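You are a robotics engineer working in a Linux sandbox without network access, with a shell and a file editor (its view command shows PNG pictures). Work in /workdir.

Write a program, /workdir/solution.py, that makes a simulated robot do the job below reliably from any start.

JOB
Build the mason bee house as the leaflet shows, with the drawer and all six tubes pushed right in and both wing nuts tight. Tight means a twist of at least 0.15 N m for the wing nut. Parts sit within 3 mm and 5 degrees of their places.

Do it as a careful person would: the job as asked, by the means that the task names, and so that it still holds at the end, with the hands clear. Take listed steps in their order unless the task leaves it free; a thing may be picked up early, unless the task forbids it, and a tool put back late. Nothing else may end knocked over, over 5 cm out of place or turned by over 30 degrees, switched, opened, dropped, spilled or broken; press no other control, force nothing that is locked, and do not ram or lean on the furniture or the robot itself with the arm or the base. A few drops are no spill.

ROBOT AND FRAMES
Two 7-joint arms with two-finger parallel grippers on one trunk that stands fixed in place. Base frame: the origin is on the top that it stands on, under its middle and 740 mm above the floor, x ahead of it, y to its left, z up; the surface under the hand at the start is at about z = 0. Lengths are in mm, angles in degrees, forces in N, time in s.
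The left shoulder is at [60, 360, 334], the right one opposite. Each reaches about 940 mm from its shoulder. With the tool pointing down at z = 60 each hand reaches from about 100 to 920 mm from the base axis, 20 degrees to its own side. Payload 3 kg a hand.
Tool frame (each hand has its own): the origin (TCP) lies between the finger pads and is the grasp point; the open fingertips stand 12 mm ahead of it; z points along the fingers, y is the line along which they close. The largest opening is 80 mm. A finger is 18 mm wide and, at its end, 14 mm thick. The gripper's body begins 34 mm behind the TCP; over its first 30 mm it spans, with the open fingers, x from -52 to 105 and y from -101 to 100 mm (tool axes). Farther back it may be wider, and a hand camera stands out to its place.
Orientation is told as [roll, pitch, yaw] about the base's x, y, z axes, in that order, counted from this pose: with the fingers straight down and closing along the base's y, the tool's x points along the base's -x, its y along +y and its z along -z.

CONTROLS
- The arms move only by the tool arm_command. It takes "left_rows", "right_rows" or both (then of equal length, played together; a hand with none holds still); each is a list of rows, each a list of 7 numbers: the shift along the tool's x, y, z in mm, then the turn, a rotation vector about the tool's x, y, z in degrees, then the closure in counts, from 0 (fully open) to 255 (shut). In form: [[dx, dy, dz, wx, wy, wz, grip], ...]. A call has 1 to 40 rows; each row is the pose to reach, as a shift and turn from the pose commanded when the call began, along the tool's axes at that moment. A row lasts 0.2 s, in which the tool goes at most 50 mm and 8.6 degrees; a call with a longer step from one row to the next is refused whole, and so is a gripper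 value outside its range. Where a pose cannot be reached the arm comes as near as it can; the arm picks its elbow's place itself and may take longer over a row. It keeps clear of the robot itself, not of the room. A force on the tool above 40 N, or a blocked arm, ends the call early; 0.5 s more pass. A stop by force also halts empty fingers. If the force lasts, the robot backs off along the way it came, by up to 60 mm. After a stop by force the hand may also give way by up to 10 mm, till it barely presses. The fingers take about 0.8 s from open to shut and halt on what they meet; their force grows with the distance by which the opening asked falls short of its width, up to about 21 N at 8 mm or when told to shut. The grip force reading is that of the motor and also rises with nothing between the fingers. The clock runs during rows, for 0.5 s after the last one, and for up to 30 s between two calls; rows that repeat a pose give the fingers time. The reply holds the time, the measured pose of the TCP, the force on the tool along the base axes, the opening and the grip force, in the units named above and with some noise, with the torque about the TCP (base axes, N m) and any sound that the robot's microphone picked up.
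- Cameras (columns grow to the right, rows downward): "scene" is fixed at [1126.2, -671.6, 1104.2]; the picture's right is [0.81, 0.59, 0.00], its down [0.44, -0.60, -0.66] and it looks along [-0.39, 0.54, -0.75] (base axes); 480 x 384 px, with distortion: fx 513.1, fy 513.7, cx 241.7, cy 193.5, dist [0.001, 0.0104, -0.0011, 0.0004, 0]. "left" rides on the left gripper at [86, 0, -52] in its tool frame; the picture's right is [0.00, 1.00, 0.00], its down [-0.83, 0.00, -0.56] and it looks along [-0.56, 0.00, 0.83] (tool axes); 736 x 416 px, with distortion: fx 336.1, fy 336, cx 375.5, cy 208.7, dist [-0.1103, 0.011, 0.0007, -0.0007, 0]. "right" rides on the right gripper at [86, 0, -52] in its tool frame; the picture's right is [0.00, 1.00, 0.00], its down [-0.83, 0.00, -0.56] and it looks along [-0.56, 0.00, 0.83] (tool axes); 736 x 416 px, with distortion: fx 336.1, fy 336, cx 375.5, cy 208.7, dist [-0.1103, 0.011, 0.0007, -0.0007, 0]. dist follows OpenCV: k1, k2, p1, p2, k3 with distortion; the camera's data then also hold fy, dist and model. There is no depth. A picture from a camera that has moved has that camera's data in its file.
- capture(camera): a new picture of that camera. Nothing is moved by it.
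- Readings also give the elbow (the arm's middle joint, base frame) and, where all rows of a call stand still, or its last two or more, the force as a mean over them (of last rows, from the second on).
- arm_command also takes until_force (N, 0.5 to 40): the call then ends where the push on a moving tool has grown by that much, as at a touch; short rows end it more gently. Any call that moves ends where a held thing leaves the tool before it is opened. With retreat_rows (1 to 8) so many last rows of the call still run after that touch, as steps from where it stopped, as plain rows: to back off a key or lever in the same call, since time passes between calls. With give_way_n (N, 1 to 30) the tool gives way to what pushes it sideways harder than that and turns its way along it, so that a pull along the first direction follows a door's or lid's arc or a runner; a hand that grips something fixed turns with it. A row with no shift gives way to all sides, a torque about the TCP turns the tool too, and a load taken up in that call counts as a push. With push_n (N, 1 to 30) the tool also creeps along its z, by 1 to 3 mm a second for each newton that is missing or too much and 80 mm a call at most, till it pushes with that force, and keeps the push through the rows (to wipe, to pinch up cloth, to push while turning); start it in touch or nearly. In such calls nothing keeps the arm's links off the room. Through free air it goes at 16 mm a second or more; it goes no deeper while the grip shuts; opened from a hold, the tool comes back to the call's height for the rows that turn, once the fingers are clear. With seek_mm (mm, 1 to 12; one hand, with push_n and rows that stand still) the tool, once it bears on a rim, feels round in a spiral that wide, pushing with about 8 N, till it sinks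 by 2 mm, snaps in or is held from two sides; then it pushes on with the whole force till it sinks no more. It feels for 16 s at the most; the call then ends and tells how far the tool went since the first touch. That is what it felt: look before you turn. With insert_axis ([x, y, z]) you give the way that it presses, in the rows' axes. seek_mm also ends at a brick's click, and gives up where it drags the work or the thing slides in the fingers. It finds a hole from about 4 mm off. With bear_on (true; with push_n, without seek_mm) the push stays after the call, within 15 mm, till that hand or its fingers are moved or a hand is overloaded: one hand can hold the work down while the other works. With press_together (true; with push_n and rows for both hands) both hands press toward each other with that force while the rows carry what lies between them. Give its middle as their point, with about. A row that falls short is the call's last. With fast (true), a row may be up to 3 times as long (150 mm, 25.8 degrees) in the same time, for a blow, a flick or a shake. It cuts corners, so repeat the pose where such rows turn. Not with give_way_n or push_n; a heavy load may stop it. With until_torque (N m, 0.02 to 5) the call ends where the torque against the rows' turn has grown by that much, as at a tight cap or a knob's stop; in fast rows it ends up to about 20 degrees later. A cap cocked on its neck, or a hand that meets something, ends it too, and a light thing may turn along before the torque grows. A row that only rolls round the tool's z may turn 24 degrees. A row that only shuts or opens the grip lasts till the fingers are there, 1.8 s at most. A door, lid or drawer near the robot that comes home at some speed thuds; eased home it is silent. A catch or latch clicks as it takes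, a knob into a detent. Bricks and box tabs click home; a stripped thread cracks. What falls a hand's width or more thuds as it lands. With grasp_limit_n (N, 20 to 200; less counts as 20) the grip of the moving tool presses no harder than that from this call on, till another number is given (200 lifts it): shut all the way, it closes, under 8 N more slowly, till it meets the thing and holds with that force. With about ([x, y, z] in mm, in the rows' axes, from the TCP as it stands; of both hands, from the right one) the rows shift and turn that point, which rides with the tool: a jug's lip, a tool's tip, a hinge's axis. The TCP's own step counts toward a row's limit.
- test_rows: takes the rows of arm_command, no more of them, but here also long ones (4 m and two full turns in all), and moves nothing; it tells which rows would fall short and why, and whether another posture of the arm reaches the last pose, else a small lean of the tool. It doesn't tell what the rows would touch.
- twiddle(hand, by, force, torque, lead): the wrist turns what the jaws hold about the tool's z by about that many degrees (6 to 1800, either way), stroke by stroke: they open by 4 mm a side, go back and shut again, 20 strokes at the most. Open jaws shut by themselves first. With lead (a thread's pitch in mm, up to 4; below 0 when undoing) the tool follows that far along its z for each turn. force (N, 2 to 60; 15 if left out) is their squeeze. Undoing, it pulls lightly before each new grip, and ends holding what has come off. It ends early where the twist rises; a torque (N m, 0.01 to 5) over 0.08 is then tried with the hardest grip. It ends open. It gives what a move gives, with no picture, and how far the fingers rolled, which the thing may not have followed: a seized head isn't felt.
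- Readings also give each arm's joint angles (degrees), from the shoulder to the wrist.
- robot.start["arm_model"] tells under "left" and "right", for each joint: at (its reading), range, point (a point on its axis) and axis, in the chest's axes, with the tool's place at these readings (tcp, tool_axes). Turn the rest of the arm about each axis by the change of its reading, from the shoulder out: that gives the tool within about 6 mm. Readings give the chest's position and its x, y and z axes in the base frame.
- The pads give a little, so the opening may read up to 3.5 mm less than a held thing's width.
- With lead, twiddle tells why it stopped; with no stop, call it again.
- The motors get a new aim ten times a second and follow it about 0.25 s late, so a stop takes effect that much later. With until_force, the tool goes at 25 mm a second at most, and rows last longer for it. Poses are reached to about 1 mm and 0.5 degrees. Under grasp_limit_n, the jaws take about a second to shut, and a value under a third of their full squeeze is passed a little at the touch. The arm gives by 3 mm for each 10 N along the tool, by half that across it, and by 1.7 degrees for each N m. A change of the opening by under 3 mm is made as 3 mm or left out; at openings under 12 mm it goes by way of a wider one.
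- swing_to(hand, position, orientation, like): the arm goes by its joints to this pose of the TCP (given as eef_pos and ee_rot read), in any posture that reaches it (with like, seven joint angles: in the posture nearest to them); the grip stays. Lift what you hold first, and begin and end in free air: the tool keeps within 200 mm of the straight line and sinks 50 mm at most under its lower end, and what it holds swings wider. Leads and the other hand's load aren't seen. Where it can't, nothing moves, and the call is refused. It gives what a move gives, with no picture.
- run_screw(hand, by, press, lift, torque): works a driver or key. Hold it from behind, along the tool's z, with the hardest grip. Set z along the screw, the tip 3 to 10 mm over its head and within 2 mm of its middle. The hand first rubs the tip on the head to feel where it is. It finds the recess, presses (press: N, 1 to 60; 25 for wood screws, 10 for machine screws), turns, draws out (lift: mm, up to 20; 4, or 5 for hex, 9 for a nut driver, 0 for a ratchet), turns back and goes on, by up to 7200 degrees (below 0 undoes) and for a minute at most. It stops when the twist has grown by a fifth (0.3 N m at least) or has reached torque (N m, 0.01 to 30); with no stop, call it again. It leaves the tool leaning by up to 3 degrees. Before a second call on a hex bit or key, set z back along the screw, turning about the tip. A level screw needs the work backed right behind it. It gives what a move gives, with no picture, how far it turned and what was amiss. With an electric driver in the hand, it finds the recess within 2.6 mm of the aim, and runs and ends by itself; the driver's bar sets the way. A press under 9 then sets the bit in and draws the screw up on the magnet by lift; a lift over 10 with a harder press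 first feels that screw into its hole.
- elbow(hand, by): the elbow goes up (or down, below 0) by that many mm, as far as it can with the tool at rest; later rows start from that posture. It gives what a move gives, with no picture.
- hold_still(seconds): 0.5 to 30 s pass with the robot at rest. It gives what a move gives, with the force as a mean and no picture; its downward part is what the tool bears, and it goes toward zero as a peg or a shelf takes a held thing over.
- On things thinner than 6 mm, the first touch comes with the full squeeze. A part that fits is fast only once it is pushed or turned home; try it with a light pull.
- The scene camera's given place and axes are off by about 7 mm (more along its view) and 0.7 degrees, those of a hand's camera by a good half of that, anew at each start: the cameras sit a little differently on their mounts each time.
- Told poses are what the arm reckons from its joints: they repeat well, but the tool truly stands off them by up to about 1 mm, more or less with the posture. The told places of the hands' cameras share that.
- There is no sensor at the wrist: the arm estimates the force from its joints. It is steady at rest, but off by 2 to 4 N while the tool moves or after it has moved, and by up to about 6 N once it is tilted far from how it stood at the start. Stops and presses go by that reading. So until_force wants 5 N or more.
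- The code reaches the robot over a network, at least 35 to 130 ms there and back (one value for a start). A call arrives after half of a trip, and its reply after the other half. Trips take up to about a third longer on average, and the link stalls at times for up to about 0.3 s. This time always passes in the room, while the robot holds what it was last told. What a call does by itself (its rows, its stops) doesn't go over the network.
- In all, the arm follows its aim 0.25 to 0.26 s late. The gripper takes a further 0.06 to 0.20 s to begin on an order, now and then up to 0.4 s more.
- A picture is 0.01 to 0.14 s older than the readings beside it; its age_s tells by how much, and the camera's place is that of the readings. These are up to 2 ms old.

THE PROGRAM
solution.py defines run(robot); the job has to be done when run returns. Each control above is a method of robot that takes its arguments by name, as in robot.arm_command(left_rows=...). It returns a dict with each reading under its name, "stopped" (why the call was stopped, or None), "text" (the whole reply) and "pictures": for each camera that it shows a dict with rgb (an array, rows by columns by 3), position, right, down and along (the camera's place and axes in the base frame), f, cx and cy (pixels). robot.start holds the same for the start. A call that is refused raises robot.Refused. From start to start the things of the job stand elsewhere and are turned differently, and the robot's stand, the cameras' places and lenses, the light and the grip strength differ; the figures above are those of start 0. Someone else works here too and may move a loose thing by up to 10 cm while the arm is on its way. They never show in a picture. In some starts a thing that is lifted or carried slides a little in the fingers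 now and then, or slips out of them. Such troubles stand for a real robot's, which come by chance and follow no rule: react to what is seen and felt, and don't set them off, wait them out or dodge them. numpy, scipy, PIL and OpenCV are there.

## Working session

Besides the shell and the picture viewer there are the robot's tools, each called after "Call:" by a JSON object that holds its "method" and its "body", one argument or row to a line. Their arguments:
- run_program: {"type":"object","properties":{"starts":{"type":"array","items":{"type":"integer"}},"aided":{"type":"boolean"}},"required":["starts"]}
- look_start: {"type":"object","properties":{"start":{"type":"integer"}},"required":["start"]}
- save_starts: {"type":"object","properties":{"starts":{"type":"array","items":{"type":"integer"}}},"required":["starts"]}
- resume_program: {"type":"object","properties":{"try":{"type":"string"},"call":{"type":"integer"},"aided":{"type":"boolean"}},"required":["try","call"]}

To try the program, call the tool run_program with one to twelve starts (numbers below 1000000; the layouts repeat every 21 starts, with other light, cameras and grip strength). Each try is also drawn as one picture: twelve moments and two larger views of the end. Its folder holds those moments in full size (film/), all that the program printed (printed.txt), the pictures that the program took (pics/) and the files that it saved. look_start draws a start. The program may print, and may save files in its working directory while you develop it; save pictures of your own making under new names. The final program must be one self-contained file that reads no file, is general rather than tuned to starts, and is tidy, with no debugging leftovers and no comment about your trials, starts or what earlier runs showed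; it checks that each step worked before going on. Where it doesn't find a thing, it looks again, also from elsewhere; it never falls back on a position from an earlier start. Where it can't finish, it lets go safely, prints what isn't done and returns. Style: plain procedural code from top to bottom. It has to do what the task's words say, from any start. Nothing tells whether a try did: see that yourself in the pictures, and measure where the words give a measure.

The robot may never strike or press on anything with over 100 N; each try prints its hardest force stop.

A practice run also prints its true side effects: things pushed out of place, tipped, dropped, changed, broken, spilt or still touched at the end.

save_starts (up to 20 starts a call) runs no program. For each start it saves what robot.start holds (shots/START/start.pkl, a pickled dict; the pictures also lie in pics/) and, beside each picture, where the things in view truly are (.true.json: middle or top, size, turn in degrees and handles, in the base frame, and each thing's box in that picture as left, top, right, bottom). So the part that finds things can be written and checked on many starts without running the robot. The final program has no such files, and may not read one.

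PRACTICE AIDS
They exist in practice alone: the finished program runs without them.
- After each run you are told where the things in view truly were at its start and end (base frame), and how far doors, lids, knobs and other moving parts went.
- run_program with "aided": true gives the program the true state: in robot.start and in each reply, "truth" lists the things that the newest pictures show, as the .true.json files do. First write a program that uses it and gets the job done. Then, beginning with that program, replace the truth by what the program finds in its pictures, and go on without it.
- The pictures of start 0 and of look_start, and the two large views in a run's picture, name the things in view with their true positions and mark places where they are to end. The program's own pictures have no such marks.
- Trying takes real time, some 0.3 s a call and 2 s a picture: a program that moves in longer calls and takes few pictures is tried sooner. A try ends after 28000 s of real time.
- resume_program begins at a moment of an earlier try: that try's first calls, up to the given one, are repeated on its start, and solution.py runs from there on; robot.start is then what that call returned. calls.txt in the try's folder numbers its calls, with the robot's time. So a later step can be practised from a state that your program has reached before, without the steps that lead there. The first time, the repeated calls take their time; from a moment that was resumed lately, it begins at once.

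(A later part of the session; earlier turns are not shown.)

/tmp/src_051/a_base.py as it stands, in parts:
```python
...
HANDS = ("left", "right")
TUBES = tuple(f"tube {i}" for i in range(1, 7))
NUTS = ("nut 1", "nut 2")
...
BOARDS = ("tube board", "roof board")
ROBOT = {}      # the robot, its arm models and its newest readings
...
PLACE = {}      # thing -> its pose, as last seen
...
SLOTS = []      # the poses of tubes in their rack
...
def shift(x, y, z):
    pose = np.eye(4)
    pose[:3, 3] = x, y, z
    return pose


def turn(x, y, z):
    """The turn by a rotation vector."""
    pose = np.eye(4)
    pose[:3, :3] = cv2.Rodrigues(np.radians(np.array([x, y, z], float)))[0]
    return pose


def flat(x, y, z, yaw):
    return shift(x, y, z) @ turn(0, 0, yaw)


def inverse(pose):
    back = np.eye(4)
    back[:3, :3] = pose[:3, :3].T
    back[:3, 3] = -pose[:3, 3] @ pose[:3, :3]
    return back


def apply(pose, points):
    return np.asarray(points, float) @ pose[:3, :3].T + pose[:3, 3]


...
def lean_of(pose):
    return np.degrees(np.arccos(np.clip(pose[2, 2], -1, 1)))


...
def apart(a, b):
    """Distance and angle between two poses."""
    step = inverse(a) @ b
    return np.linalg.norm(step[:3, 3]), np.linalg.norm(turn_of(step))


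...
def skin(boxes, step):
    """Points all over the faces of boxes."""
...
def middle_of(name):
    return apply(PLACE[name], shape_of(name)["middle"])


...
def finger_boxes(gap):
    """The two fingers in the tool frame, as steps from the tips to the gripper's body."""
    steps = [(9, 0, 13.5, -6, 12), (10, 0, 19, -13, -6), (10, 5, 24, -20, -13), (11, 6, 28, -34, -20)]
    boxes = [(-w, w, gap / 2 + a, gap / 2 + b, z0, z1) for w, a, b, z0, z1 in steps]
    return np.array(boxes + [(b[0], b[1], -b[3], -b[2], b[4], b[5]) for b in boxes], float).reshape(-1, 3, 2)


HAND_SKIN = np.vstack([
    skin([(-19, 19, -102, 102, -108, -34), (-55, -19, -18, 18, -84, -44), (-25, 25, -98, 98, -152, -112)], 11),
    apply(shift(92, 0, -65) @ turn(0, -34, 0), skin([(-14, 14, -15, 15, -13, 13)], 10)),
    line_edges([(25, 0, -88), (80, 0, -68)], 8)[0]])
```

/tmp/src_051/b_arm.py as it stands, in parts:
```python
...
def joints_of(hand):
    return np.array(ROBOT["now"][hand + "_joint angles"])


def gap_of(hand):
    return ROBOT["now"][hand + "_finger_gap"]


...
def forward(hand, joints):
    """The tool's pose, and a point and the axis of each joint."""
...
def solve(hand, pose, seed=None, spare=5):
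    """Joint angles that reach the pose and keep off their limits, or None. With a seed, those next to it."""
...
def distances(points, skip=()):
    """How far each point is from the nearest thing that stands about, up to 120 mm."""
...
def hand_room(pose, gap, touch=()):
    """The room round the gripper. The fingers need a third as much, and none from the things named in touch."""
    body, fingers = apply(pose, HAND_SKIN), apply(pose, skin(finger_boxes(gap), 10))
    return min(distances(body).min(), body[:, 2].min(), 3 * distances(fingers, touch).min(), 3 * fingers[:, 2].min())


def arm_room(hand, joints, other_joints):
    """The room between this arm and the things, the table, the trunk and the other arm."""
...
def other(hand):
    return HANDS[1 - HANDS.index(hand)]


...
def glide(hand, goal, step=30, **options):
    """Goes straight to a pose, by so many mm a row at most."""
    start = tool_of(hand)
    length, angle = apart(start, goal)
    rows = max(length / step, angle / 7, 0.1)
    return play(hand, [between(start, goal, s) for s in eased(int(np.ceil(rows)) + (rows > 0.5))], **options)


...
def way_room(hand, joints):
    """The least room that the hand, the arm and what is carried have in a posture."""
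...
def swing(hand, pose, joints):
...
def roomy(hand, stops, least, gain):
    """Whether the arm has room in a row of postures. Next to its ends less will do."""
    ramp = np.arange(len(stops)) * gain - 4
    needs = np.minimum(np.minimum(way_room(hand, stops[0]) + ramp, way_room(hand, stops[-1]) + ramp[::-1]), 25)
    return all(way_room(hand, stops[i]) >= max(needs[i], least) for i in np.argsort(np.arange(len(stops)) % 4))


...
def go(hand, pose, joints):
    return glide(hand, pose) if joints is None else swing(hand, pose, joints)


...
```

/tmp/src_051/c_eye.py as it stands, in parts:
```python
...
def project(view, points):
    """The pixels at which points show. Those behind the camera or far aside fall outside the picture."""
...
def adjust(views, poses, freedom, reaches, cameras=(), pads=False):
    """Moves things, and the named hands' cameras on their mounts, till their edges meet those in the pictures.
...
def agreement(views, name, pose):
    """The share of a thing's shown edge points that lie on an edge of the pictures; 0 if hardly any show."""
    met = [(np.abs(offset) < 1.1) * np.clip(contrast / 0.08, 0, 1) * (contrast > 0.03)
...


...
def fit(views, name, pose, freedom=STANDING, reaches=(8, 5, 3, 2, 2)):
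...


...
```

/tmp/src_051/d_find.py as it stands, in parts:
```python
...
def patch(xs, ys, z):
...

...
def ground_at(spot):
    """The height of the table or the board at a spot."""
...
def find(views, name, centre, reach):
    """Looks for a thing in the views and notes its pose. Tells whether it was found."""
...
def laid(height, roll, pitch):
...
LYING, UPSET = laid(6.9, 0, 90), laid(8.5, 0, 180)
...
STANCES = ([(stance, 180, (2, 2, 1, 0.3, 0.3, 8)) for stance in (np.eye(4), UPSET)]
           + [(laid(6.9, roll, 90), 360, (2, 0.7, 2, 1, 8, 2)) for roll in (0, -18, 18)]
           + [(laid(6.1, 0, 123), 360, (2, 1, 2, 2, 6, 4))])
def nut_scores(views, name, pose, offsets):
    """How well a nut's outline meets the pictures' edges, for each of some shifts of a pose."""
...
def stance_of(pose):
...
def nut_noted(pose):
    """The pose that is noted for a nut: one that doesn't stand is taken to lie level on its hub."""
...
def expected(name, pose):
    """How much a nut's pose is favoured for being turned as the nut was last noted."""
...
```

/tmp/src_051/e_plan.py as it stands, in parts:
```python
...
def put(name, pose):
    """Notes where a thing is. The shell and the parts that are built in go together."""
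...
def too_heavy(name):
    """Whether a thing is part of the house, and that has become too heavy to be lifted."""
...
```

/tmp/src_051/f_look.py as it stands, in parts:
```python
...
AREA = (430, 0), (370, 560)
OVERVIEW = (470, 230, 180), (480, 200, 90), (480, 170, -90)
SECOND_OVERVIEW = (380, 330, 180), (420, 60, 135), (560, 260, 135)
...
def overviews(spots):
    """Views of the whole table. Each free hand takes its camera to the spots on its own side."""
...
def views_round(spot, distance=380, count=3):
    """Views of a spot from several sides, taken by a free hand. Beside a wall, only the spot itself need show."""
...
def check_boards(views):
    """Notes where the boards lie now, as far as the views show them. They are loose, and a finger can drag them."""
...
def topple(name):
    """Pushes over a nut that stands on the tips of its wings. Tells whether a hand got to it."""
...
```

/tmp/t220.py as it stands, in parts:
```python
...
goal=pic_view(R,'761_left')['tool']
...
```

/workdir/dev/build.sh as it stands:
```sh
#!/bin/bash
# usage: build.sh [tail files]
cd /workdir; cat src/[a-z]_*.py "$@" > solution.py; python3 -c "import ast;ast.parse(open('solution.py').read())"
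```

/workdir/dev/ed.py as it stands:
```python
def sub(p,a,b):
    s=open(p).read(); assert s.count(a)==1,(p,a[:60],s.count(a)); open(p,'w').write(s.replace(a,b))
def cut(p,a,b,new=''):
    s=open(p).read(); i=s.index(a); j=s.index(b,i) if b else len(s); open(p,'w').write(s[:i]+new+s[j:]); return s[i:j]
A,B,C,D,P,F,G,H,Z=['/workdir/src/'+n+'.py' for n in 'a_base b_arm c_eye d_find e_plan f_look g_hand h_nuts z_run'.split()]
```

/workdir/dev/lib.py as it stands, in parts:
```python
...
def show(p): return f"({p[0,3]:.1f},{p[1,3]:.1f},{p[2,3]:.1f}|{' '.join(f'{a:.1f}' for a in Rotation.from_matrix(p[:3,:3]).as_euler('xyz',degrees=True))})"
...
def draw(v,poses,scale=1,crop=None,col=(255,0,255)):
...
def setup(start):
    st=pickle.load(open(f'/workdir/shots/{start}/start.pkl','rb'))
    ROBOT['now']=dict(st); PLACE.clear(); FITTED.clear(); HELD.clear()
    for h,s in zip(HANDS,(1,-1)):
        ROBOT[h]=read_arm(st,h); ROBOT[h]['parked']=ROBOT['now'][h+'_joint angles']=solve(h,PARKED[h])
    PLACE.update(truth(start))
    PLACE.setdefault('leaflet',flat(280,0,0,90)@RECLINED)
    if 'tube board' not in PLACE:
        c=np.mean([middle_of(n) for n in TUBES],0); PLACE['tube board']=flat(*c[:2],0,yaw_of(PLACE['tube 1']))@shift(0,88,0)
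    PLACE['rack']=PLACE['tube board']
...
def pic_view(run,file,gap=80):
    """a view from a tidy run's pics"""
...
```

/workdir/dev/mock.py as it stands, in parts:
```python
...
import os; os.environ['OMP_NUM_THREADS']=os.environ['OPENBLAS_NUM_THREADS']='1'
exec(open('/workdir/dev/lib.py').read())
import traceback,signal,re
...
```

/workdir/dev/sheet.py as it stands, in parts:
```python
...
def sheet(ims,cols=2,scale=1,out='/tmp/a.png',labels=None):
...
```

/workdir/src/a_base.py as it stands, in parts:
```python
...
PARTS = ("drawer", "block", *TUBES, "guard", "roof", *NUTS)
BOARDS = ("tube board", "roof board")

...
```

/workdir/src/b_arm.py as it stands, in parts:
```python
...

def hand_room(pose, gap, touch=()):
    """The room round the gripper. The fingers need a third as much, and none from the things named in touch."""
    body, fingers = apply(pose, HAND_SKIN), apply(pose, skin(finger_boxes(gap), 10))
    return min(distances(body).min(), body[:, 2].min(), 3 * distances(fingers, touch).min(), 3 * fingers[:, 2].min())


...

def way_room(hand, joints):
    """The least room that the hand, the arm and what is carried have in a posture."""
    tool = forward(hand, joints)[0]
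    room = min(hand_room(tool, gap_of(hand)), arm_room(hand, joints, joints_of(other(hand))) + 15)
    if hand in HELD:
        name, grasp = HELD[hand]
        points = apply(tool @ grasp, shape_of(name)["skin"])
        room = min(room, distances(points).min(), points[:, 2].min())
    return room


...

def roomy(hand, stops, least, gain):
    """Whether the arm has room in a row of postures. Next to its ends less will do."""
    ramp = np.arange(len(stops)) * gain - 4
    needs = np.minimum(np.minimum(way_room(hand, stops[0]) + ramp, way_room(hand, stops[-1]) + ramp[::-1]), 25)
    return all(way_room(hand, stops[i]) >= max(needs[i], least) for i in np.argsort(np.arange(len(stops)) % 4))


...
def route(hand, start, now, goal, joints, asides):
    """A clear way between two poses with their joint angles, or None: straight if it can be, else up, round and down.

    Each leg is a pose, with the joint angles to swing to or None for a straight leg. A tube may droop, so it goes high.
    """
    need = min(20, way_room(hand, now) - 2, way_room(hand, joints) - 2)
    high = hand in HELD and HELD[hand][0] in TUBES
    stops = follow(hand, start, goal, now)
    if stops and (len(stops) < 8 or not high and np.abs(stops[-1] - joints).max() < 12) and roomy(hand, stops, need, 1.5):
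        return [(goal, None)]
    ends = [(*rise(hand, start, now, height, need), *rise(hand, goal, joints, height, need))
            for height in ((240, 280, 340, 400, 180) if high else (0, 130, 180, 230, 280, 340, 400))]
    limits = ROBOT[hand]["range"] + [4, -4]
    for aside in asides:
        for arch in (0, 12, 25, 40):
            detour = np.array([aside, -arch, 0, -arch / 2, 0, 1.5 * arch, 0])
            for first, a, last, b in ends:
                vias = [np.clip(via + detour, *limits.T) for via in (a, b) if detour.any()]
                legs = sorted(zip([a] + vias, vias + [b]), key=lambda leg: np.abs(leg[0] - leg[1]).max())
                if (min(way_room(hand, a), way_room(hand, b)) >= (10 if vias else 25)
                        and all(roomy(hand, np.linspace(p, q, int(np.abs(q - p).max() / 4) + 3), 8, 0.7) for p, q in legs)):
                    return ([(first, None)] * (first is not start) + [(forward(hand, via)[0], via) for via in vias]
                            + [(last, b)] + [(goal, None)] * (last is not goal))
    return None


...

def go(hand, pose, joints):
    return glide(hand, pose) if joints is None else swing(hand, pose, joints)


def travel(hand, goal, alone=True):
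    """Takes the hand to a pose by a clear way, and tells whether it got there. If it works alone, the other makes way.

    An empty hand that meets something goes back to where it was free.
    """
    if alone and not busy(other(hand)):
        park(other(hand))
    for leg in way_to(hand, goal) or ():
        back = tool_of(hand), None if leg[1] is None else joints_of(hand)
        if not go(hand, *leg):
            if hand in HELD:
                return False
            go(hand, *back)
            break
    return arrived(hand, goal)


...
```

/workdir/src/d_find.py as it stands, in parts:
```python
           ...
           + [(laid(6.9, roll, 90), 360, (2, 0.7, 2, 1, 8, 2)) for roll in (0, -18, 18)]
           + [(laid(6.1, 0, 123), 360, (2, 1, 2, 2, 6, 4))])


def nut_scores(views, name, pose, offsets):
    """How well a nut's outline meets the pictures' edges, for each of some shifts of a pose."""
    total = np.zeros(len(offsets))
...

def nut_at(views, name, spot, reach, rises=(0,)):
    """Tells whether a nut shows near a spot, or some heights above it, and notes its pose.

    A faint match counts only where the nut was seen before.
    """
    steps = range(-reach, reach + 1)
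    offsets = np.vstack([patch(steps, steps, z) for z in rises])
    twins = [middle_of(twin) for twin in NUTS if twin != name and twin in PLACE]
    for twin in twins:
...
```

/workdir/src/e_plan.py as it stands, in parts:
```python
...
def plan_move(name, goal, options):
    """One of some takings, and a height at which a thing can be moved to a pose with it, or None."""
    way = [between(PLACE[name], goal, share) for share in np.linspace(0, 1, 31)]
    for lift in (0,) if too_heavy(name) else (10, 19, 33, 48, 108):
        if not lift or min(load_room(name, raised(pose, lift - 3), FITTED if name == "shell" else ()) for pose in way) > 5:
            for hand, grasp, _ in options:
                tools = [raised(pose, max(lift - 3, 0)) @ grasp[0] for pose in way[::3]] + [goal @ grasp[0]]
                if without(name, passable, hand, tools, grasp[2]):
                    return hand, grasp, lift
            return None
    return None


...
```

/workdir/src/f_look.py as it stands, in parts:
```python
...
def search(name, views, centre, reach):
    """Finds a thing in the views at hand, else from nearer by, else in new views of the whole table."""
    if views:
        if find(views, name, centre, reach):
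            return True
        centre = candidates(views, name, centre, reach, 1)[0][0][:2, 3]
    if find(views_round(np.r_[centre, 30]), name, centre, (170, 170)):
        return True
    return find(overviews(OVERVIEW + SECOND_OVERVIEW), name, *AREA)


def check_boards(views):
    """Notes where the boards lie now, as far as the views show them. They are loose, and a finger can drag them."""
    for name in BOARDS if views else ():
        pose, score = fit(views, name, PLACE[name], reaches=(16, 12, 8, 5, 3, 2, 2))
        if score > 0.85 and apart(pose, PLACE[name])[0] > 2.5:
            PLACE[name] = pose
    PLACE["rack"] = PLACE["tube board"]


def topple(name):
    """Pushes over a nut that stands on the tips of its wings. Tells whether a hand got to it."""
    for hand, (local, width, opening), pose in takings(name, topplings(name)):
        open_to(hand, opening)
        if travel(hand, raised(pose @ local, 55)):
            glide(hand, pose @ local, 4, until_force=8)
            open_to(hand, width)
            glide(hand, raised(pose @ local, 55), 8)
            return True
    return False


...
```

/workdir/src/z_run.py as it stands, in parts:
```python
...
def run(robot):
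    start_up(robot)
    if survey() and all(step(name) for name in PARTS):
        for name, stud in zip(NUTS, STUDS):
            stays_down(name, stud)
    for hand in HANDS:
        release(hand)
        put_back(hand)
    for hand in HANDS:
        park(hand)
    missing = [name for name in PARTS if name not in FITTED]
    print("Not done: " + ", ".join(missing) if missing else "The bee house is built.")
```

View /tmp/a1.png

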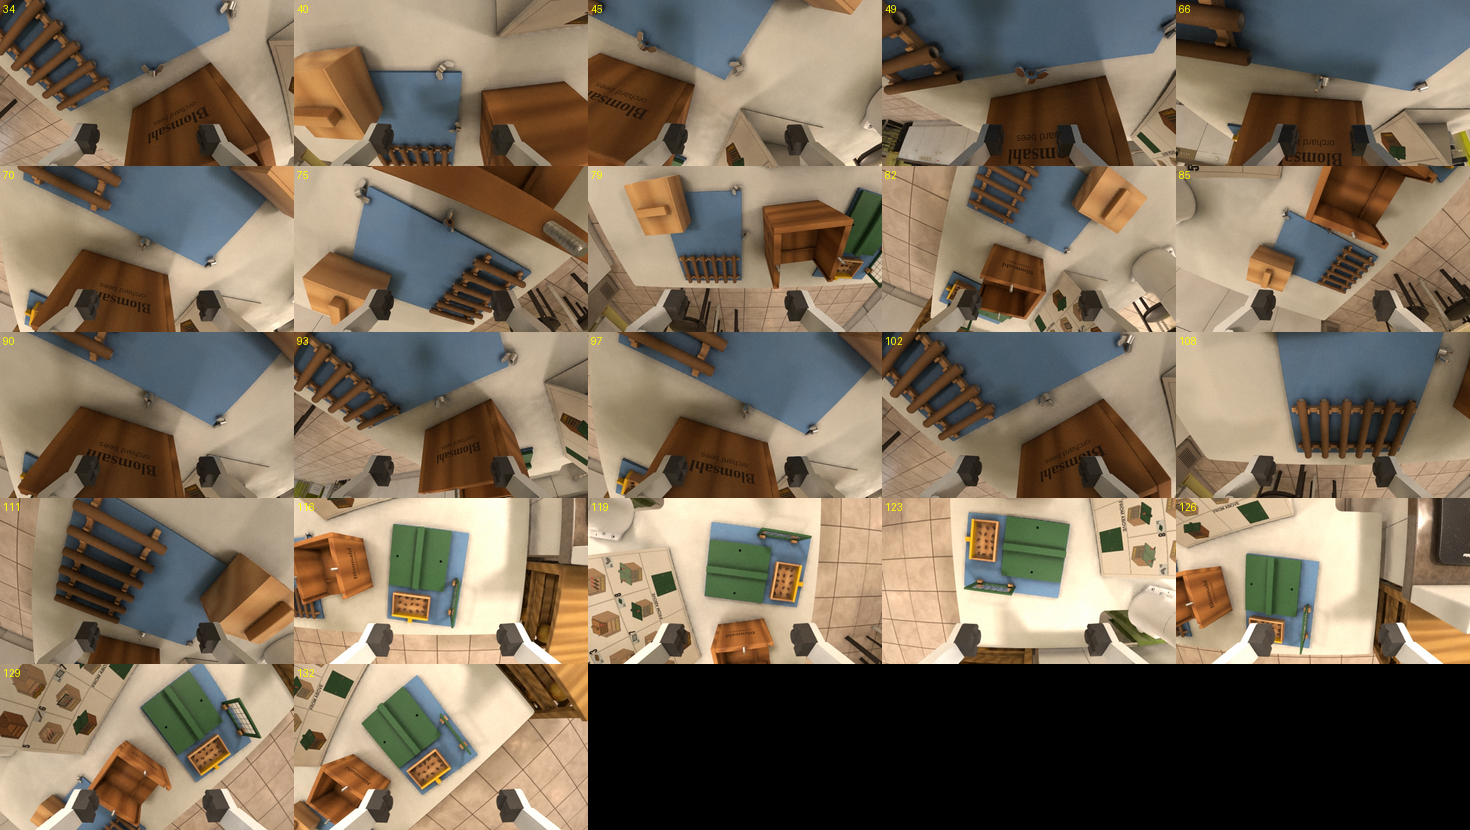

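View /tmp/a.png

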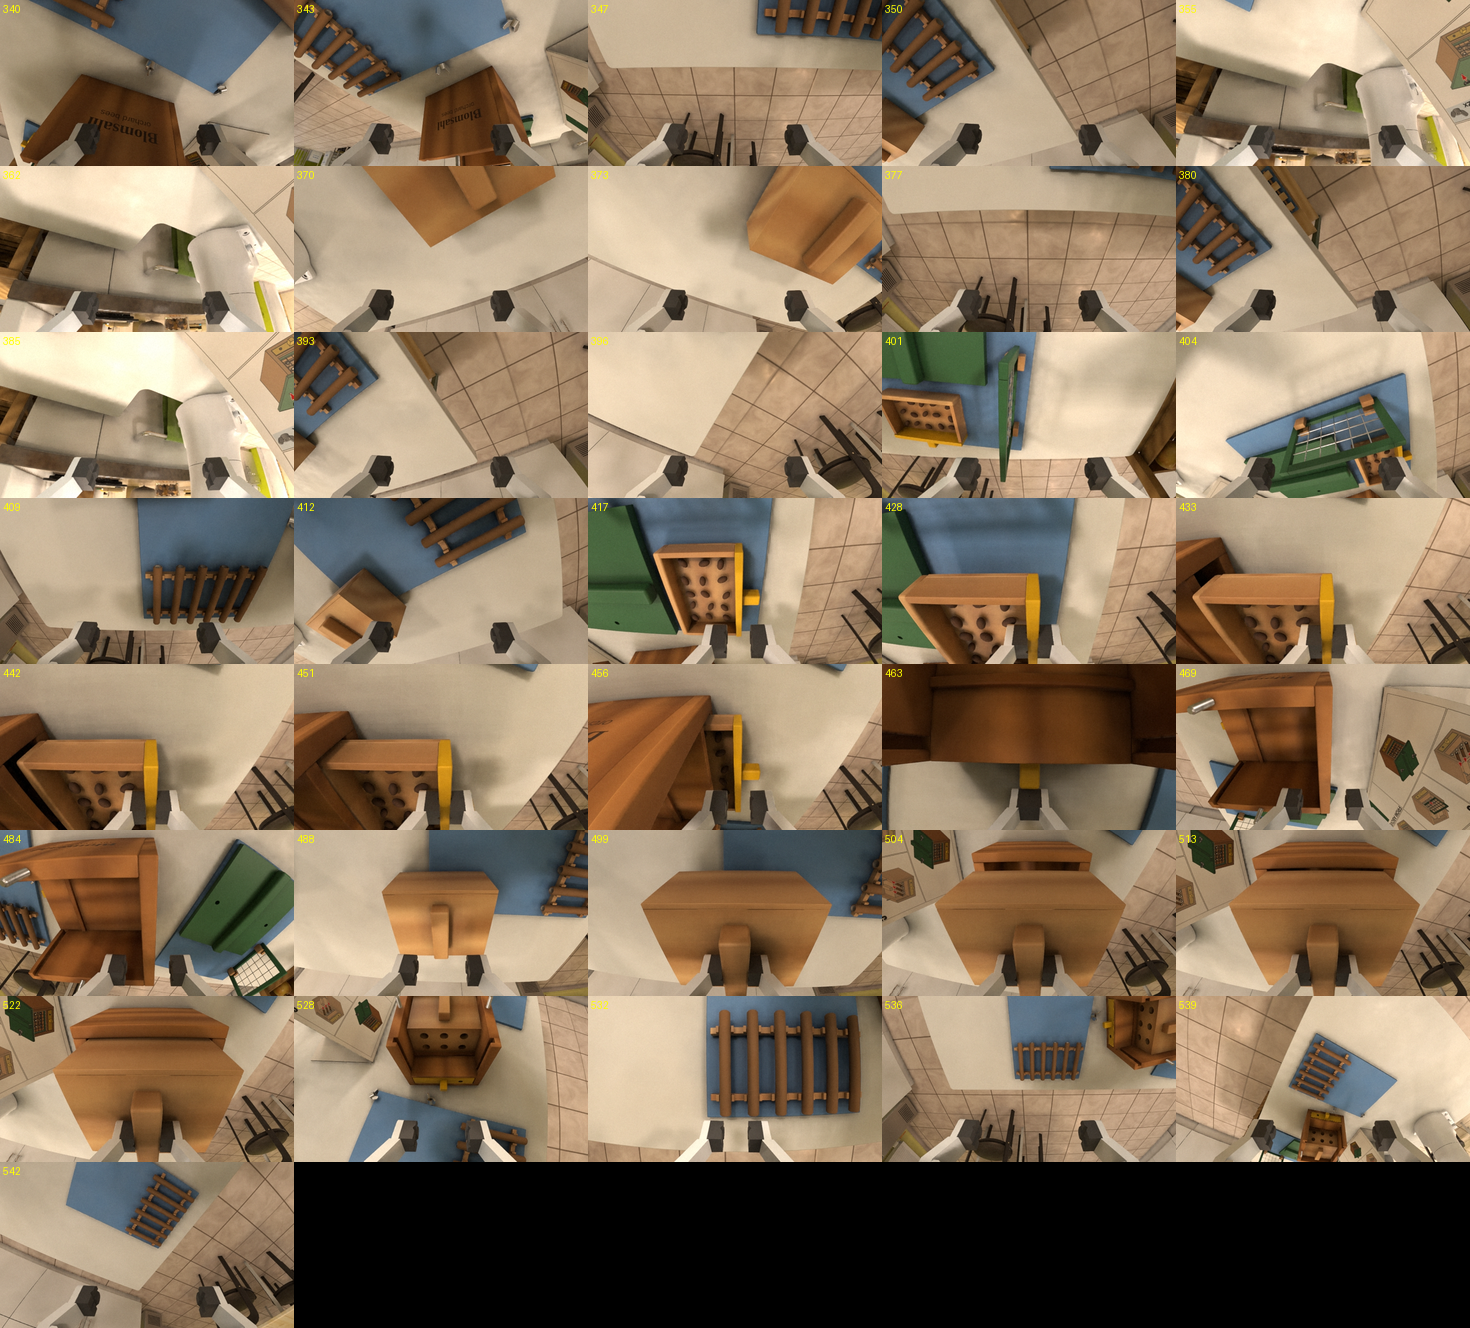

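```bash
cd /workdir && cat > /tmp/e3.py <<'E'
exec(open('/workdir/dev/ed.py').read())
sub(B,'''def hand_room(pose, gap, touch=()):
    """The room round the gripper. The fingers need a third as much, and none from the things named in touch."""
    body, fingers = apply(pose, HAND_SKIN), apply(pose, skin(finger_boxes(gap), 10))
    return min(distances(body).min(), body[:, 2].min(), 3 * distances(fingers, touch).min(), 3 * fingers[:, 2].min())
''','''def hand_room(pose, gap, touch=(), share=1 / 3):
    """The room round the gripper. The fingers need only a share as much, and none from the things named in touch."""
    body, fingers = apply(pose, HAND_SKIN), apply(pose, skin(finger_boxes(gap), 10))
    return min(distances(body).min(), body[:, 2].min(), distances(fingers, touch).min() / share, fingers[:, 2].min() / share)
''')
sub(B,'''def way_room(hand, joints):
    """The least room that the hand, the arm and what is carried have in a posture."""
    tool = forward(hand, joints)[0]
    room = min(hand_room(tool, gap_of(hand)), arm_room(hand, joints, joints_of(other(hand))) + 15)
''','''def way_room(hand, joints, share=1 / 3):
    """The least room that the hand, the arm and what is carried have in a posture."""
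    tool = forward(hand, joints)[0]
    room = min(hand_room(tool, gap_of(hand), (), share), arm_room(hand, joints, joints_of(other(hand))) + 15)
''')
sub(B,'''def roomy(hand, stops, least, gain):
    """Whether the arm has room in a row of postures. Next to its ends less will do."""
    ramp = np.arange(len(stops)) * gain - 4
    needs = np.minimum(np.minimum(way_room(hand, stops[0]) + ramp, way_room(hand, stops[-1]) + ramp[::-1]), 25)
    return all(way_room(hand, stops[i]) >= max(needs[i], least) for i in np.argsort(np.arange(len(stops)) % 4))
''','''def roomy(hand, stops, least, gain, share=1 / 3):
    """Whether the arm has room in a row of postures. Next to its ends less will do."""
    ramp = np.arange(len(stops)) * gain - 4
    first, last = way_room(hand, stops[0], share), way_room(hand, stops[-1], share)
    needs = np.minimum(np.minimum(first + ramp, last + ramp[::-1]), 25)
    return all(way_room(hand, stops[i], share) >= max(needs[i], least) for i in np.argsort(np.arange(len(stops)) % 4))


def swingable(hand, start, end):
    """Whether the arm can swing between two postures. In a swing the fingers need the full room too."""
    return roomy(hand, np.linspace(start, end, int(np.abs(end - start).max() / 2.5) + 3), 8, 0.45, 1)
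''')
sub(B,'''                if (min(way_room(hand, a), way_room(hand, b)) >= (10 if vias else 25)
                        and all(roomy(hand, np.linspace(p, q, int(np.abs(q - p).max() / 4) + 3), 8, 0.7) for p, q in legs)):
''','''                if (min(way_room(hand, a, 1), way_room(hand, b, 1)) >= (10 if vias else 25)
                        and all(swingable(hand, *leg) for leg in legs)):
''')
sub(B,'''def go(hand, pose, joints):
    return glide(hand, pose) if joints is None else swing(hand, pose, joints)
''','''def go(hand, pose, joints, wary=False):
    """Goes one leg of a way. A wary hand feels its way into a cramped spot."""
    if joints is not None:
        return swing(hand, pose, joints)
    return glide(hand, pose, 5, until_force=12) if wary and hand_room(pose, gap_of(hand)) < 8 else glide(hand, pose)
''')
sub(B,'''        if not go(hand, *leg):
''','''        if not go(hand, *leg, wary=True):
''')
cut(F,'def check_boards(views):','def topple(name):','''def check_boards(views):
    """Notes where the boards lie now, as far as the views show them. They are loose, and a finger can drag them."""
    for name in BOARDS if views else ():
        pose, score = fit(views, name, PLACE[name], reaches=(16, 12, 8, 5, 3, 2, 2))
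        for aside in patch((0, -20, 20), (0, -20, 20), 0)[1:]:
            if 0 < score <= 0.85:
                pose, score = fit(views, name, shift(*aside) @ PLACE[name], reaches=(16, 12, 8, 5, 3, 2, 2))
        if score > 0.85 and apart(pose, PLACE[name])[0] > 2.5:
            PLACE[name] = pose
    drag = PLACE["tube board"] @ inverse(PLACE["rack"])
    for name in TUBES:
        if name in PLACE and any(apart(PLACE[name], slot)[0] < 3 for slot in SLOTS):
            PLACE[name] = drag @ PLACE[name]
    SLOTS[:] = [drag @ slot for slot in SLOTS]
    PLACE["rack"] = PLACE["tube board"]


''')
sub(F,'''    if find(views_round(np.r_[centre, 30]), name, centre, (170, 170)):
        return True
    return find(overviews(OVERVIEW + SECOND_OVERVIEW), name, *AREA)
''','''    views = views_round(np.r_[centre, 30])
    if SLOTS:
        check_boards(views)
    return find(views, name, centre, (170, 170)) or find(overviews(OVERVIEW + SECOND_OVERVIEW), name, *AREA)
''')
sub(P,'''    for lift in (0,) if too_heavy(name) else (10, 19, 33, 48, 108):
''','''    for lift in (0,) if too_heavy(name) else (22, 33, 48, 108) if name in NUTS else (10, 19, 33, 48, 108):
''')
E
python /tmp/e3.py; cat > /tmp/t216.py <<'E'
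exec(open('/workdir/dev/lib.py').read())
R='051_start216'
setup(6)
for n in NUTS: PLACE.pop(n,None)
print({n:show(p) for n,p in PLACE.items() if n in ('tube board','shell','tube 1')})
SLOTS.extend(PLACE[n] for n in TUBES)
for fs in (('088_right','094_right'),('099_right','102_right','106_right')):
    keep=dict(PLACE); ks=list(SLOTS); t=time.time()
    V=[pic_view(R,f) for f in fs]; check_boards(V); print(fs,show(PLACE['tube board']),show(PLACE['tube 1']),show(PLACE['roof board']),time.time()-t)
    if len(fs)==2: PLACE.update(keep); SLOTS[:]=ks
ims=[]
for fs in (('088_right','094_right'),('112_right','115_right'),('120_right','125_right')):
    V=[pic_view(R,f) for f in fs]
    spot=np.array([501,-227,0.]); res=[]
    offs=np.vstack([patch(range(-8,9),range(-8,9),z) for z in (-2,0,2,4,6,8)])
    for roll in range(-90,91,15):
        for pitch in (0,30,60,90,120,150,180):
            for yaw in range(0,360,15):
                p=flat(*spot,yaw)@laid(8,roll,pitch); s=nut_scores(V,'nut 1',p,offs); res.append((s.max(),roll,pitch,yaw,offs[s.argmax()]))
    res.sort(key=lambda e:-e[0]); out=[]
    for s,roll,pitch,yaw,o in res[:12]:
        p=adjust(V,{'nut 1':flat(*spot+o,yaw)@laid(8,roll,pitch)},(2,2,2,8,8,8),(3,2,2))['nut 1']
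        out.append((nut_scores(V,'nut 1',p,np.zeros((1,3)))[0]*agreement(V,'nut 1',p),roll,pitch,yaw,p))
    out.sort(key=lambda e:-e[0])
    for e in out[:3]: print(fs,round(e[0],2),e[1:4],np.round(apply(e[4],(0,0,8.5)),1),'lean',round(lean_of(e[4])),'wing dip',round(np.degrees(np.arcsin(e[4][2,0]))))
    for v in V:
        x,y=project(v,np.array([[501,-227,11.]]))[0]
        ims+=[draw(v,{},4,(x-45,y-45,90,90)),draw(v,{'nut 1':out[0][4]},4,(x-45,y-45,90,90))]
sheet(ims,4)
E
time python /tmp/t216.py
```

```text
{'shell': '(499.0,-98.0,0.0|0.0 0.0 98.0)', 'tube 1': '(633.0,-405.0,22.5|0.0 0.0 90.0)', 'tube board': '(545.0,-325.0,0.0|0.0 0.0 90.0)'}
('088_right', '094_right') (545.0,-325.0,0.0|0.0 0.0 90.0) (633.0,-405.0,22.5|0.0 0.0 90.0) (533.7,162.4,-0.0|0.0 0.0 82.7) 0.3230142593383789
('099_right', '102_right', '106_right') (545.0,-325.0,0.0|0.0 0.0 90.0) (633.0,-405.0,22.5|0.0 0.0 90.0) (540.0,169.0,0.0|0.0 0.0 83.0) 0.8414261341094971
('088_right', '094_right') 0.28 (45, 30, 120) [ 504.2 -231.    11.8] lean 52 wing dip -45
('088_right', '094_right') 0.26 (75, 30, 135) [ 503.8 -230.3   13. ] lean 71 wing dip -67
('088_right', '094_right') 0.21 (60, 30, 120) [ 503.3 -230.    13.9] lean 66 wing dip -62
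('112_right', '115_right') 0.24 (60, 60, 150) [ 508.2 -227.3    7.4] lean 69 wing dip -58
('112_right', '115_right') 0.23 (45, 30, 120) [ 504.7 -229.1   13.3] lean 48 wing dip -42
('112_right', '115_right') 0.2 (60, 30, 120) [ 506.7 -230.    13.2] lean 61 wing dip -57
('120_right', '125_right') 0.19 (-75, 0, 270) [ 502.5 -226.8    5.9] lean 68 wing dip 68
('120_right', '125_right') 0.19 (75, 0, 90) [ 502.5 -226.8    6. ] lean 68 wing dip -68
('120_right', '125_right') 0.18 (75, 30, 120) [ 502.1 -227.3    7.1] lean 71 wing dip -70
real	1m0.869s
user	1m4.834s
sys	0m2.009s
```

View /tmp/a.png

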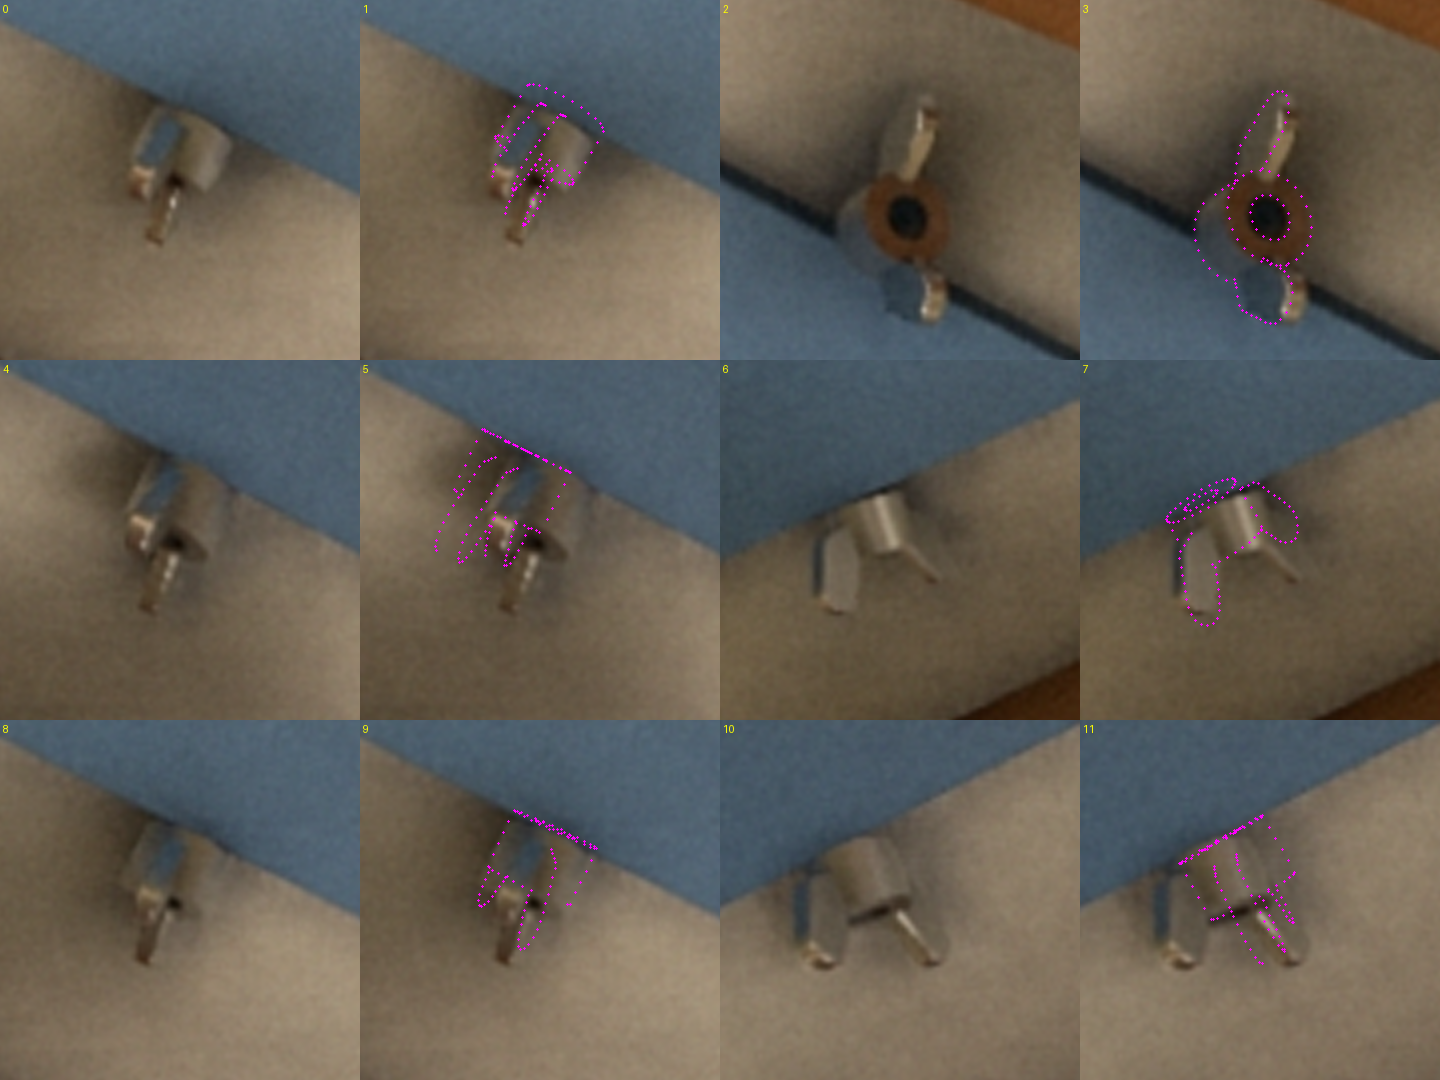

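```bash
cd /workdir && cat > /tmp/e4.py <<'E'
exec(open('/workdir/dev/ed.py').read())
sub(D,'''           + [(laid(6.1, 0, 123), 360, (2, 1, 2, 2, 6, 4))])
''','''           + [(laid(6.1, 0, 123), 360, (2, 1, 2, 2, 6, 4))])
# How it can lean on a board's edge.
PROPPED = [(laid(11, roll, pitch), 360, (2, 2, 2, 8, 8, 8))
           for roll, pitch in ((50, 0), (50, 40), (-50, 40), (45, 90), (-45, 90), (0, 50))]
''')
cut(D,'def nut_at(views',None,'''def nut_fit(views, name, spot, offsets, stances):
    """The best score and pose of a nut in some stances, at some offsets from a spot and clear of the other nut."""
    twins = [middle_of(twin) for twin in NUTS if twin != name and twin in PLACE]
    for twin in twins:
        offsets = offsets[np.linalg.norm(spot + offsets - twin, axis=1) > 16]
    fits = []
    for stance, period, freedom in stances if len(offsets) else ():
        starts = []
        for yaw in range(0, period, 10):
            scores = nut_scores(views, name, flat(*spot, yaw) @ stance, offsets)
            starts.append((scores.max(), flat(*spot + offsets[scores.argmax()], yaw) @ stance))
        for _, start in sorted(starts, key=lambda entry: -entry[0] * expected(name, entry[1]))[:3]:
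            pose = adjust(views, {name: start}, freedom, (3, 2, 2))[name]
            if all(np.linalg.norm(apply(pose, (0, 0, 8.5)) - twin) > 13 for twin in twins):
                score = nut_scores(views, name, pose, np.zeros((1, 3)))[0] * agreement(views, name, pose)
                fits.append((score, nut_noted(pose)))
    return max(fits, key=lambda entry: entry[0] * expected(name, entry[1]), default=(0, np.eye(4)))


def nut_at(views, name, spot, reach, rises=(0,)):
    """Tells whether a nut shows near a spot, or some heights above it, and notes its pose.

    A faint match counts only where the nut was seen before.
    """
    steps = range(-reach, reach + 1)
    offsets = np.vstack([patch(steps, steps, z) for z in rises])
    grounds = [ground_at(spot + offsets + (x, y, 0)) for x in (-9, 9) for y in (-9, 9)]
    brinks = offsets[(np.max(grounds, 0) > 0) & (ground_at(spot + offsets) == 0) & (spot[2] < 20)] - (0, 0, spot[2])
    if spot[2] < 20 and len(views) > 1:
        offsets = np.vstack([offsets[(np.min(grounds, 0) <= z) & (np.max(grounds, 0) >= z)] + (0, 0, z - spot[2])
                             for z in (0, 8)])
    score, pose = nut_fit(views, name, spot, offsets, STANCES)
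    if score <= 0.19:
        propped = nut_fit(views, name, spot, brinks, PROPPED)
        score, pose = propped if propped[0] > 0.23 else (score, pose)
    if name in PLACE and stance_of(pose) is not LYING and pose[:3, 0] @ PLACE[name][:3, 0] < 0:
        pose = pose @ turn(0, 0, 180)
    if score > 0.19:
        put(name, pose)
    return score > 0.1 and name in PLACE and apart(pose, PLACE[name])[0] < 3.5
''')
E
python /tmp/e4.py; cat > /tmp/t216.py <<'E'
exec(open('/workdir/dev/lib.py').read())
R='051_start216'
setup(6)
V0=[pic_view(R,f) for f in ('006_left','010_left','015_left','021_right','025_right','030_right')]
P0={n:PLACE[n] for n in ("shell","roof","block","drawer")}
P0=adjust(V0,P0,(5,5,2,2,2,3),(12,12,8,5,3,2,2),HANDS); P0=adjust(V0,P0,(5,5,2,2,2,3),(8,8,5,3,2,2),HANDS,pads=True); PLACE.update(P0)
for n in NUTS: PLACE.pop(n,None)
SLOTS.extend(PLACE[n] for n in TUBES)
for fs in (('038_right','044_right'),('088_right','094_right'),('588_right','591_right','594_right'),('099_right','102_right','106_right')):
    keep=dict(PLACE); ks=list(SLOTS); t=time.time()
    V=[pic_view(R,f) for f in fs]; check_boards(V); print(fs,show(PLACE['tube board']),show(PLACE['tube 1']),show(PLACE['roof board']),round(time.time()-t,1))
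    if fs[0]!='099_right': PLACE.update(keep); SLOTS[:]=ks
_f=nut_fit
def nut_fit(*a):
    r=_f(*a); print('    ',round(r[0],2),end=''); return r
for fs in (('088_right','094_right'),('112_right','115_right'),('120_right','125_right'),('384_right','387_right'),('083_right',)):
    V=[pic_view(R,f,80 if len(fs)>1 else 42) for f in fs]
    for spot in ((501,-227,0.),(460,-230,0.),(545,-230,0.),(420,-230,0.)):
        PLACE.pop('nut 1',None); t=time.time()
        ok=nut_at(V,'nut 1',np.array(spot),14); print(fs,spot,ok,show(PLACE['nut 1']) if ok else '',round(time.time()-t,1))
E
time python /tmp/t216.py
```

```text
('038_right', '044_right') (545.0,-325.0,0.0|0.0 0.0 90.0) (633.0,-405.0,22.5|0.0 0.0 90.0) (538.0,166.8,-0.0|0.0 0.0 82.6) 0.1
('088_right', '094_right') (542.9,-342.9,-0.6|0.0 0.0 90.4) (631.5,-422.3,21.9|0.0 0.0 90.4) (537.9,166.4,-0.0|0.0 0.0 82.5) 0.1
('588_right', '591_right', '594_right') (542.5,-342.6,-0.2|-0.0 0.0 90.5) (631.2,-421.8,22.3|-0.0 0.0 90.5) (540.0,169.0,0.0|0.0 0.0 83.0) 0.4
('099_right', '102_right', '106_right') (542.5,-342.8,-0.3|0.0 -0.1 90.4) (631.0,-422.2,22.1|0.0 -0.1 90.4) (540.0,169.0,0.0|0.0 0.0 83.0) 0.1
     0.13     0.3('088_right', '094_right') (501, -227, 0.0) True (503.9,-238.2,6.9|90.0 0.0 176.4) 3.3
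     0.03     0.07('088_right', '094_right') (460, -230, 0.0) False  3.3
     0.04     0.08('088_right', '094_right') (545, -230, 0.0) False  3.3
     0.03     0.08('088_right', '094_right') (420, -230, 0.0) False  3.2
     0.13     0.21('112_right', '115_right') (501, -227, 0.0) False  3.1
     0.05     0.11('112_right', '115_right') (460, -230, 0.0) False  3.1
     0.06     0.07('112_right', '115_right') (545, -230, 0.0) False  3.0
     0.05     0.07('112_right', '115_right') (420, -230, 0.0) False  3.0
     0.11     0.2('120_right', '125_right') (501, -227, 0.0) False  3.1
     0.02     0.16('120_right', '125_right') (460, -230, 0.0) False  3.1
     0.04     0.09('120_right', '125_right') (545, -230, 0.0) False  3.2
     0.04     0.13('120_right', '125_right') (420, -230, 0.0) False  3.1
     0.12     0.22('384_right', '387_right') (501, -227, 0.0) False  3.2
     0.05     0.11('384_right', '387_right') (460, -230, 0.0) False  3.2
     0.06     0.07('384_right', '387_right') (545, -230, 0.0) False  3.0
     0.05     0.09('384_right', '387_right') (420, -230, 0.0) False  3.2
     0.13     0.21('083_right',) (501, -227, 0.0) False  1.5
     0.12     0.21('083_right',) (460, -230, 0.0) False  1.5
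     0.15     0.15('083_right',) (545, -230, 0.0) False  1.4
     0.07     0.17('083_right',) (420, -230, 0.0) False  1.4
real	0m58.935s
user	1m2.037s
sys	0m0.990s
```

```bash
cd /workdir && cat dev/mocks.sh; dev/build.sh; (W=200 timeout 500 dev/mocks.sh - 0 1 2 3 4 5 6 7 8 9 10 11 12 13 14 15 16 17 18 19 20 > /tmp/mock_all.txt 2>&1 &) ; sleep 240; cat /tmp/mock_all.txt | cut -c1-200
```

```text
#!/bin/bash
# usage: mocks.sh EVENTS start...
ev=$1; shift; rm -f /tmp/mock.txt
printf '%s\n' "$@" | xargs -P 2 -I{} sh -c "python /workdir/dev/mock.py $ev {} >> /tmp/mock.txt 2>&1"
sort -n /tmp/mock.txt | sed 's/The bee house is built\./OK/; s/plan_place//g' | cut -c1-${W:-420}
```

```bash
cd /workdir && cat > /tmp/e5.py <<'E'
exec(open('/workdir/dev/ed.py').read())
cut(D,'''    score, pose = nut_fit(views, name, spot, offsets, STANCES)
''',None,'''    for places, stances, enough in ((offsets, STANCES, 0.19), (brinks, PROPPED, 0.19 if len(views) > 1 else 0.24)):
        score, pose = nut_fit(views, name, spot, places, stances)
        if name in PLACE and stance_of(pose) is not LYING and pose[:3, 0] @ PLACE[name][:3, 0] < 0:
            pose = pose @ turn(0, 0, 180)
        if score > enough:
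            put(name, pose)
        if score > 0.1 and name in PLACE and apart(pose, PLACE[name])[0] < 3.5:
            return True
    return False
''')
E
python /tmp/e5.py; sleep 100; sort -n /tmp/mock.txt | sed 's/The bee house is built\./OK/; s/plan_place//g' | cut -c1-200; head -30 dev/mock.py | cut -c1-200
```

```text
0/0 OK c738 58s end(552,15,2) | (nut 1)(515,-174,128); (shell)(552,10,-105); (shell)(552,-7,-0); (nut 1)(515,-174,38); (nut 2)(413,-157,114)
1/1 OK c723 119s end(569,62,-13) | (nut 1)None; (nut 1)(493,-107,80); (shell)(564,43,-15); (nut 1)(493,-107,20); (nut 2)(408,-107,111); travel(right) failed in steady
2/2 OK c724 60s end(479,-88,17) | (shell)(485,-108,15); (nut 1)(464,-257,33); (nut 2)None; (nut 2)(413,-308,147); (nut 2)(413,-325,117)
3/3 OK c718 72s end(492,65,15) | (shell)(498,42,15)15s; (nut 1)(511,-107,50); (nut 2)(426,-141,-143)
4/4 OK c663 45s end(536,67,-0) | (shell)(536,42,-0); (nut 2)(447,-141,-124)
5/5 OK c661 47s end(530,64,-0) | (shell)(513,60,-105); (shell)(530,43,-0)
6/6 OK c737 55s end(486,-86,17) | (nut 1)(523,-240,-27); (shell)(492,-107,15); (nut 1)(523,-240,3); (nut 2)None; (nut 2)(404,-257,137); (nut 2)(421,-274,-163)
7/7 OK c738 57s end(464,-36,17) | (nut 1)None; (nut 1)(501,-207,122); (nut 1)(501,-224,122); (shell)(470,-58,15); (nut 1)(501,-224,62); (nut 2)(416,-241,130)
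8/8 OK c686 53s end(513,-20,0) | (shell)(513,-41,-0); (nut 1)(476,-191,-44)
9/9 OK c750 63s end(479,-37,17) | (nut 1)(515,-173,-19); (nut 2)(464,-190,-61); (shell)(485,-57,15); (nut 1)(532,-190,-19); (nut 2)(464,-190,-31)
"""Kinematic mock: python dev/mock.py EVENTS START...   (start = layout + 21*seed; EVENTS: letters m(over) s(lip) x(miss) or -)"""
import os; os.environ['OMP_NUM_THREADS']=os.environ['OPENBLAS_NUM_THREADS']='1'
exec(open('/workdir/dev/lib.py').read())
import traceback,signal,re
def late(*a): raise TimeoutError
signal.signal(signal.SIGALRM,late)
cv2.setNumThreads(1)
EV=sys.argv[1]; V=os.environ.get('V')
TRUE={}; IN={}; TH={}; Q={}; GAP={}; S={}; NOTES=[]
def xy(p): return f"({p[0,3]:.0f},{p[1,3]:.0f},{yaw_of(p):.0f})"
def note(t):
    if V: print('   ',S['calls'],t)
    if not NOTES or NOTES[-1]!=t: NOTES.append(t)
def sync():
    for n,l in IN.items(): TRUE[n]=TRUE['shell']@l
    for h,(n,g) in TH.items(): TRUE[n]=forward(h,Q[h])[0]@g
def readings(stop=None):
    r={'stopped':stop,'time_s':0}
    for h in HANDS:
        p=forward(h,Q[h])[0]
        r[h+'_eef_pos']=p[:3,3].tolist(); r[h+'_ee_rot']=Rotation.from_matrix((p@inverse(DOWN))[:3,:3]).as_euler('xyz',degrees=True).tolist()
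        r[h+'_joint angles']=Q[h].tolist(); r[h+'_finger_gap']=GAP[h]; r[h+'_wrist_torque']=[0,0,0]
    return r
def watch(h):
    sync(); keep=dict(PLACE); PLACE.clear(); PLACE.update(TRUE)
    if h in TH:
        n=TH[h][0]; PLACE.pop(n)
        if n=='shell':
            for k in IN: PLACE.pop(k)
    t=forward(h,Q[h])[0]; who=S.get('doing')
```

```bash
cd /workdir && cat >> /tmp/t220.py <<'E'
ROBOT['now']['left_finger_gap']=42.5
a=ROBOT['left']['parked']
for z in (130,155,180):
    g=goal.copy(); g[2,3]=z; b=solve('left',g)
    old=np.linspace(a,b,int(np.abs(b-a).max()/4)+3); fine=np.linspace(a,b,200)
    print(z,'old check',roomy('left',old,8,0.7),round(min(way_room('left',s) for s in old),1),'new',swingable('left',a,b),'least true room',round(min(way_room('left',s,1) for s in fine),1))
E
python /tmp/t220.py | tail -3; sleep 200; sort -n /tmp/mock.txt | sed 's/The bee house is built\./OK/; s/plan_place//g' | cut -c1-260 | tail -n +11; pgrep -f mock.py | wc -l
```

```text
130 old check False 24.6 new False least true room 0.0
155 old check True 49.3 new False least true room 18.1
180 old check True 57.0 new True least true room 39.1
10/10 OK c700 54s end(479,-37,15) | (nut 1)None; (nut 1)(515,-173,7); (shell)(484,-57,15); (nut 2)(430,-207,-39)
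11/11 OK c649 44s end(531,64,-2) | (drawer)(640,274,-90); (shell)(531,59,105); (shell)(531,42,-0); !arm left release
13/13 OK c720 67s end(530,61,2) | (nut 1)(510,-107,32); (shell)(530,42,-0); (nut 2)(425,-107,-170)
0
```

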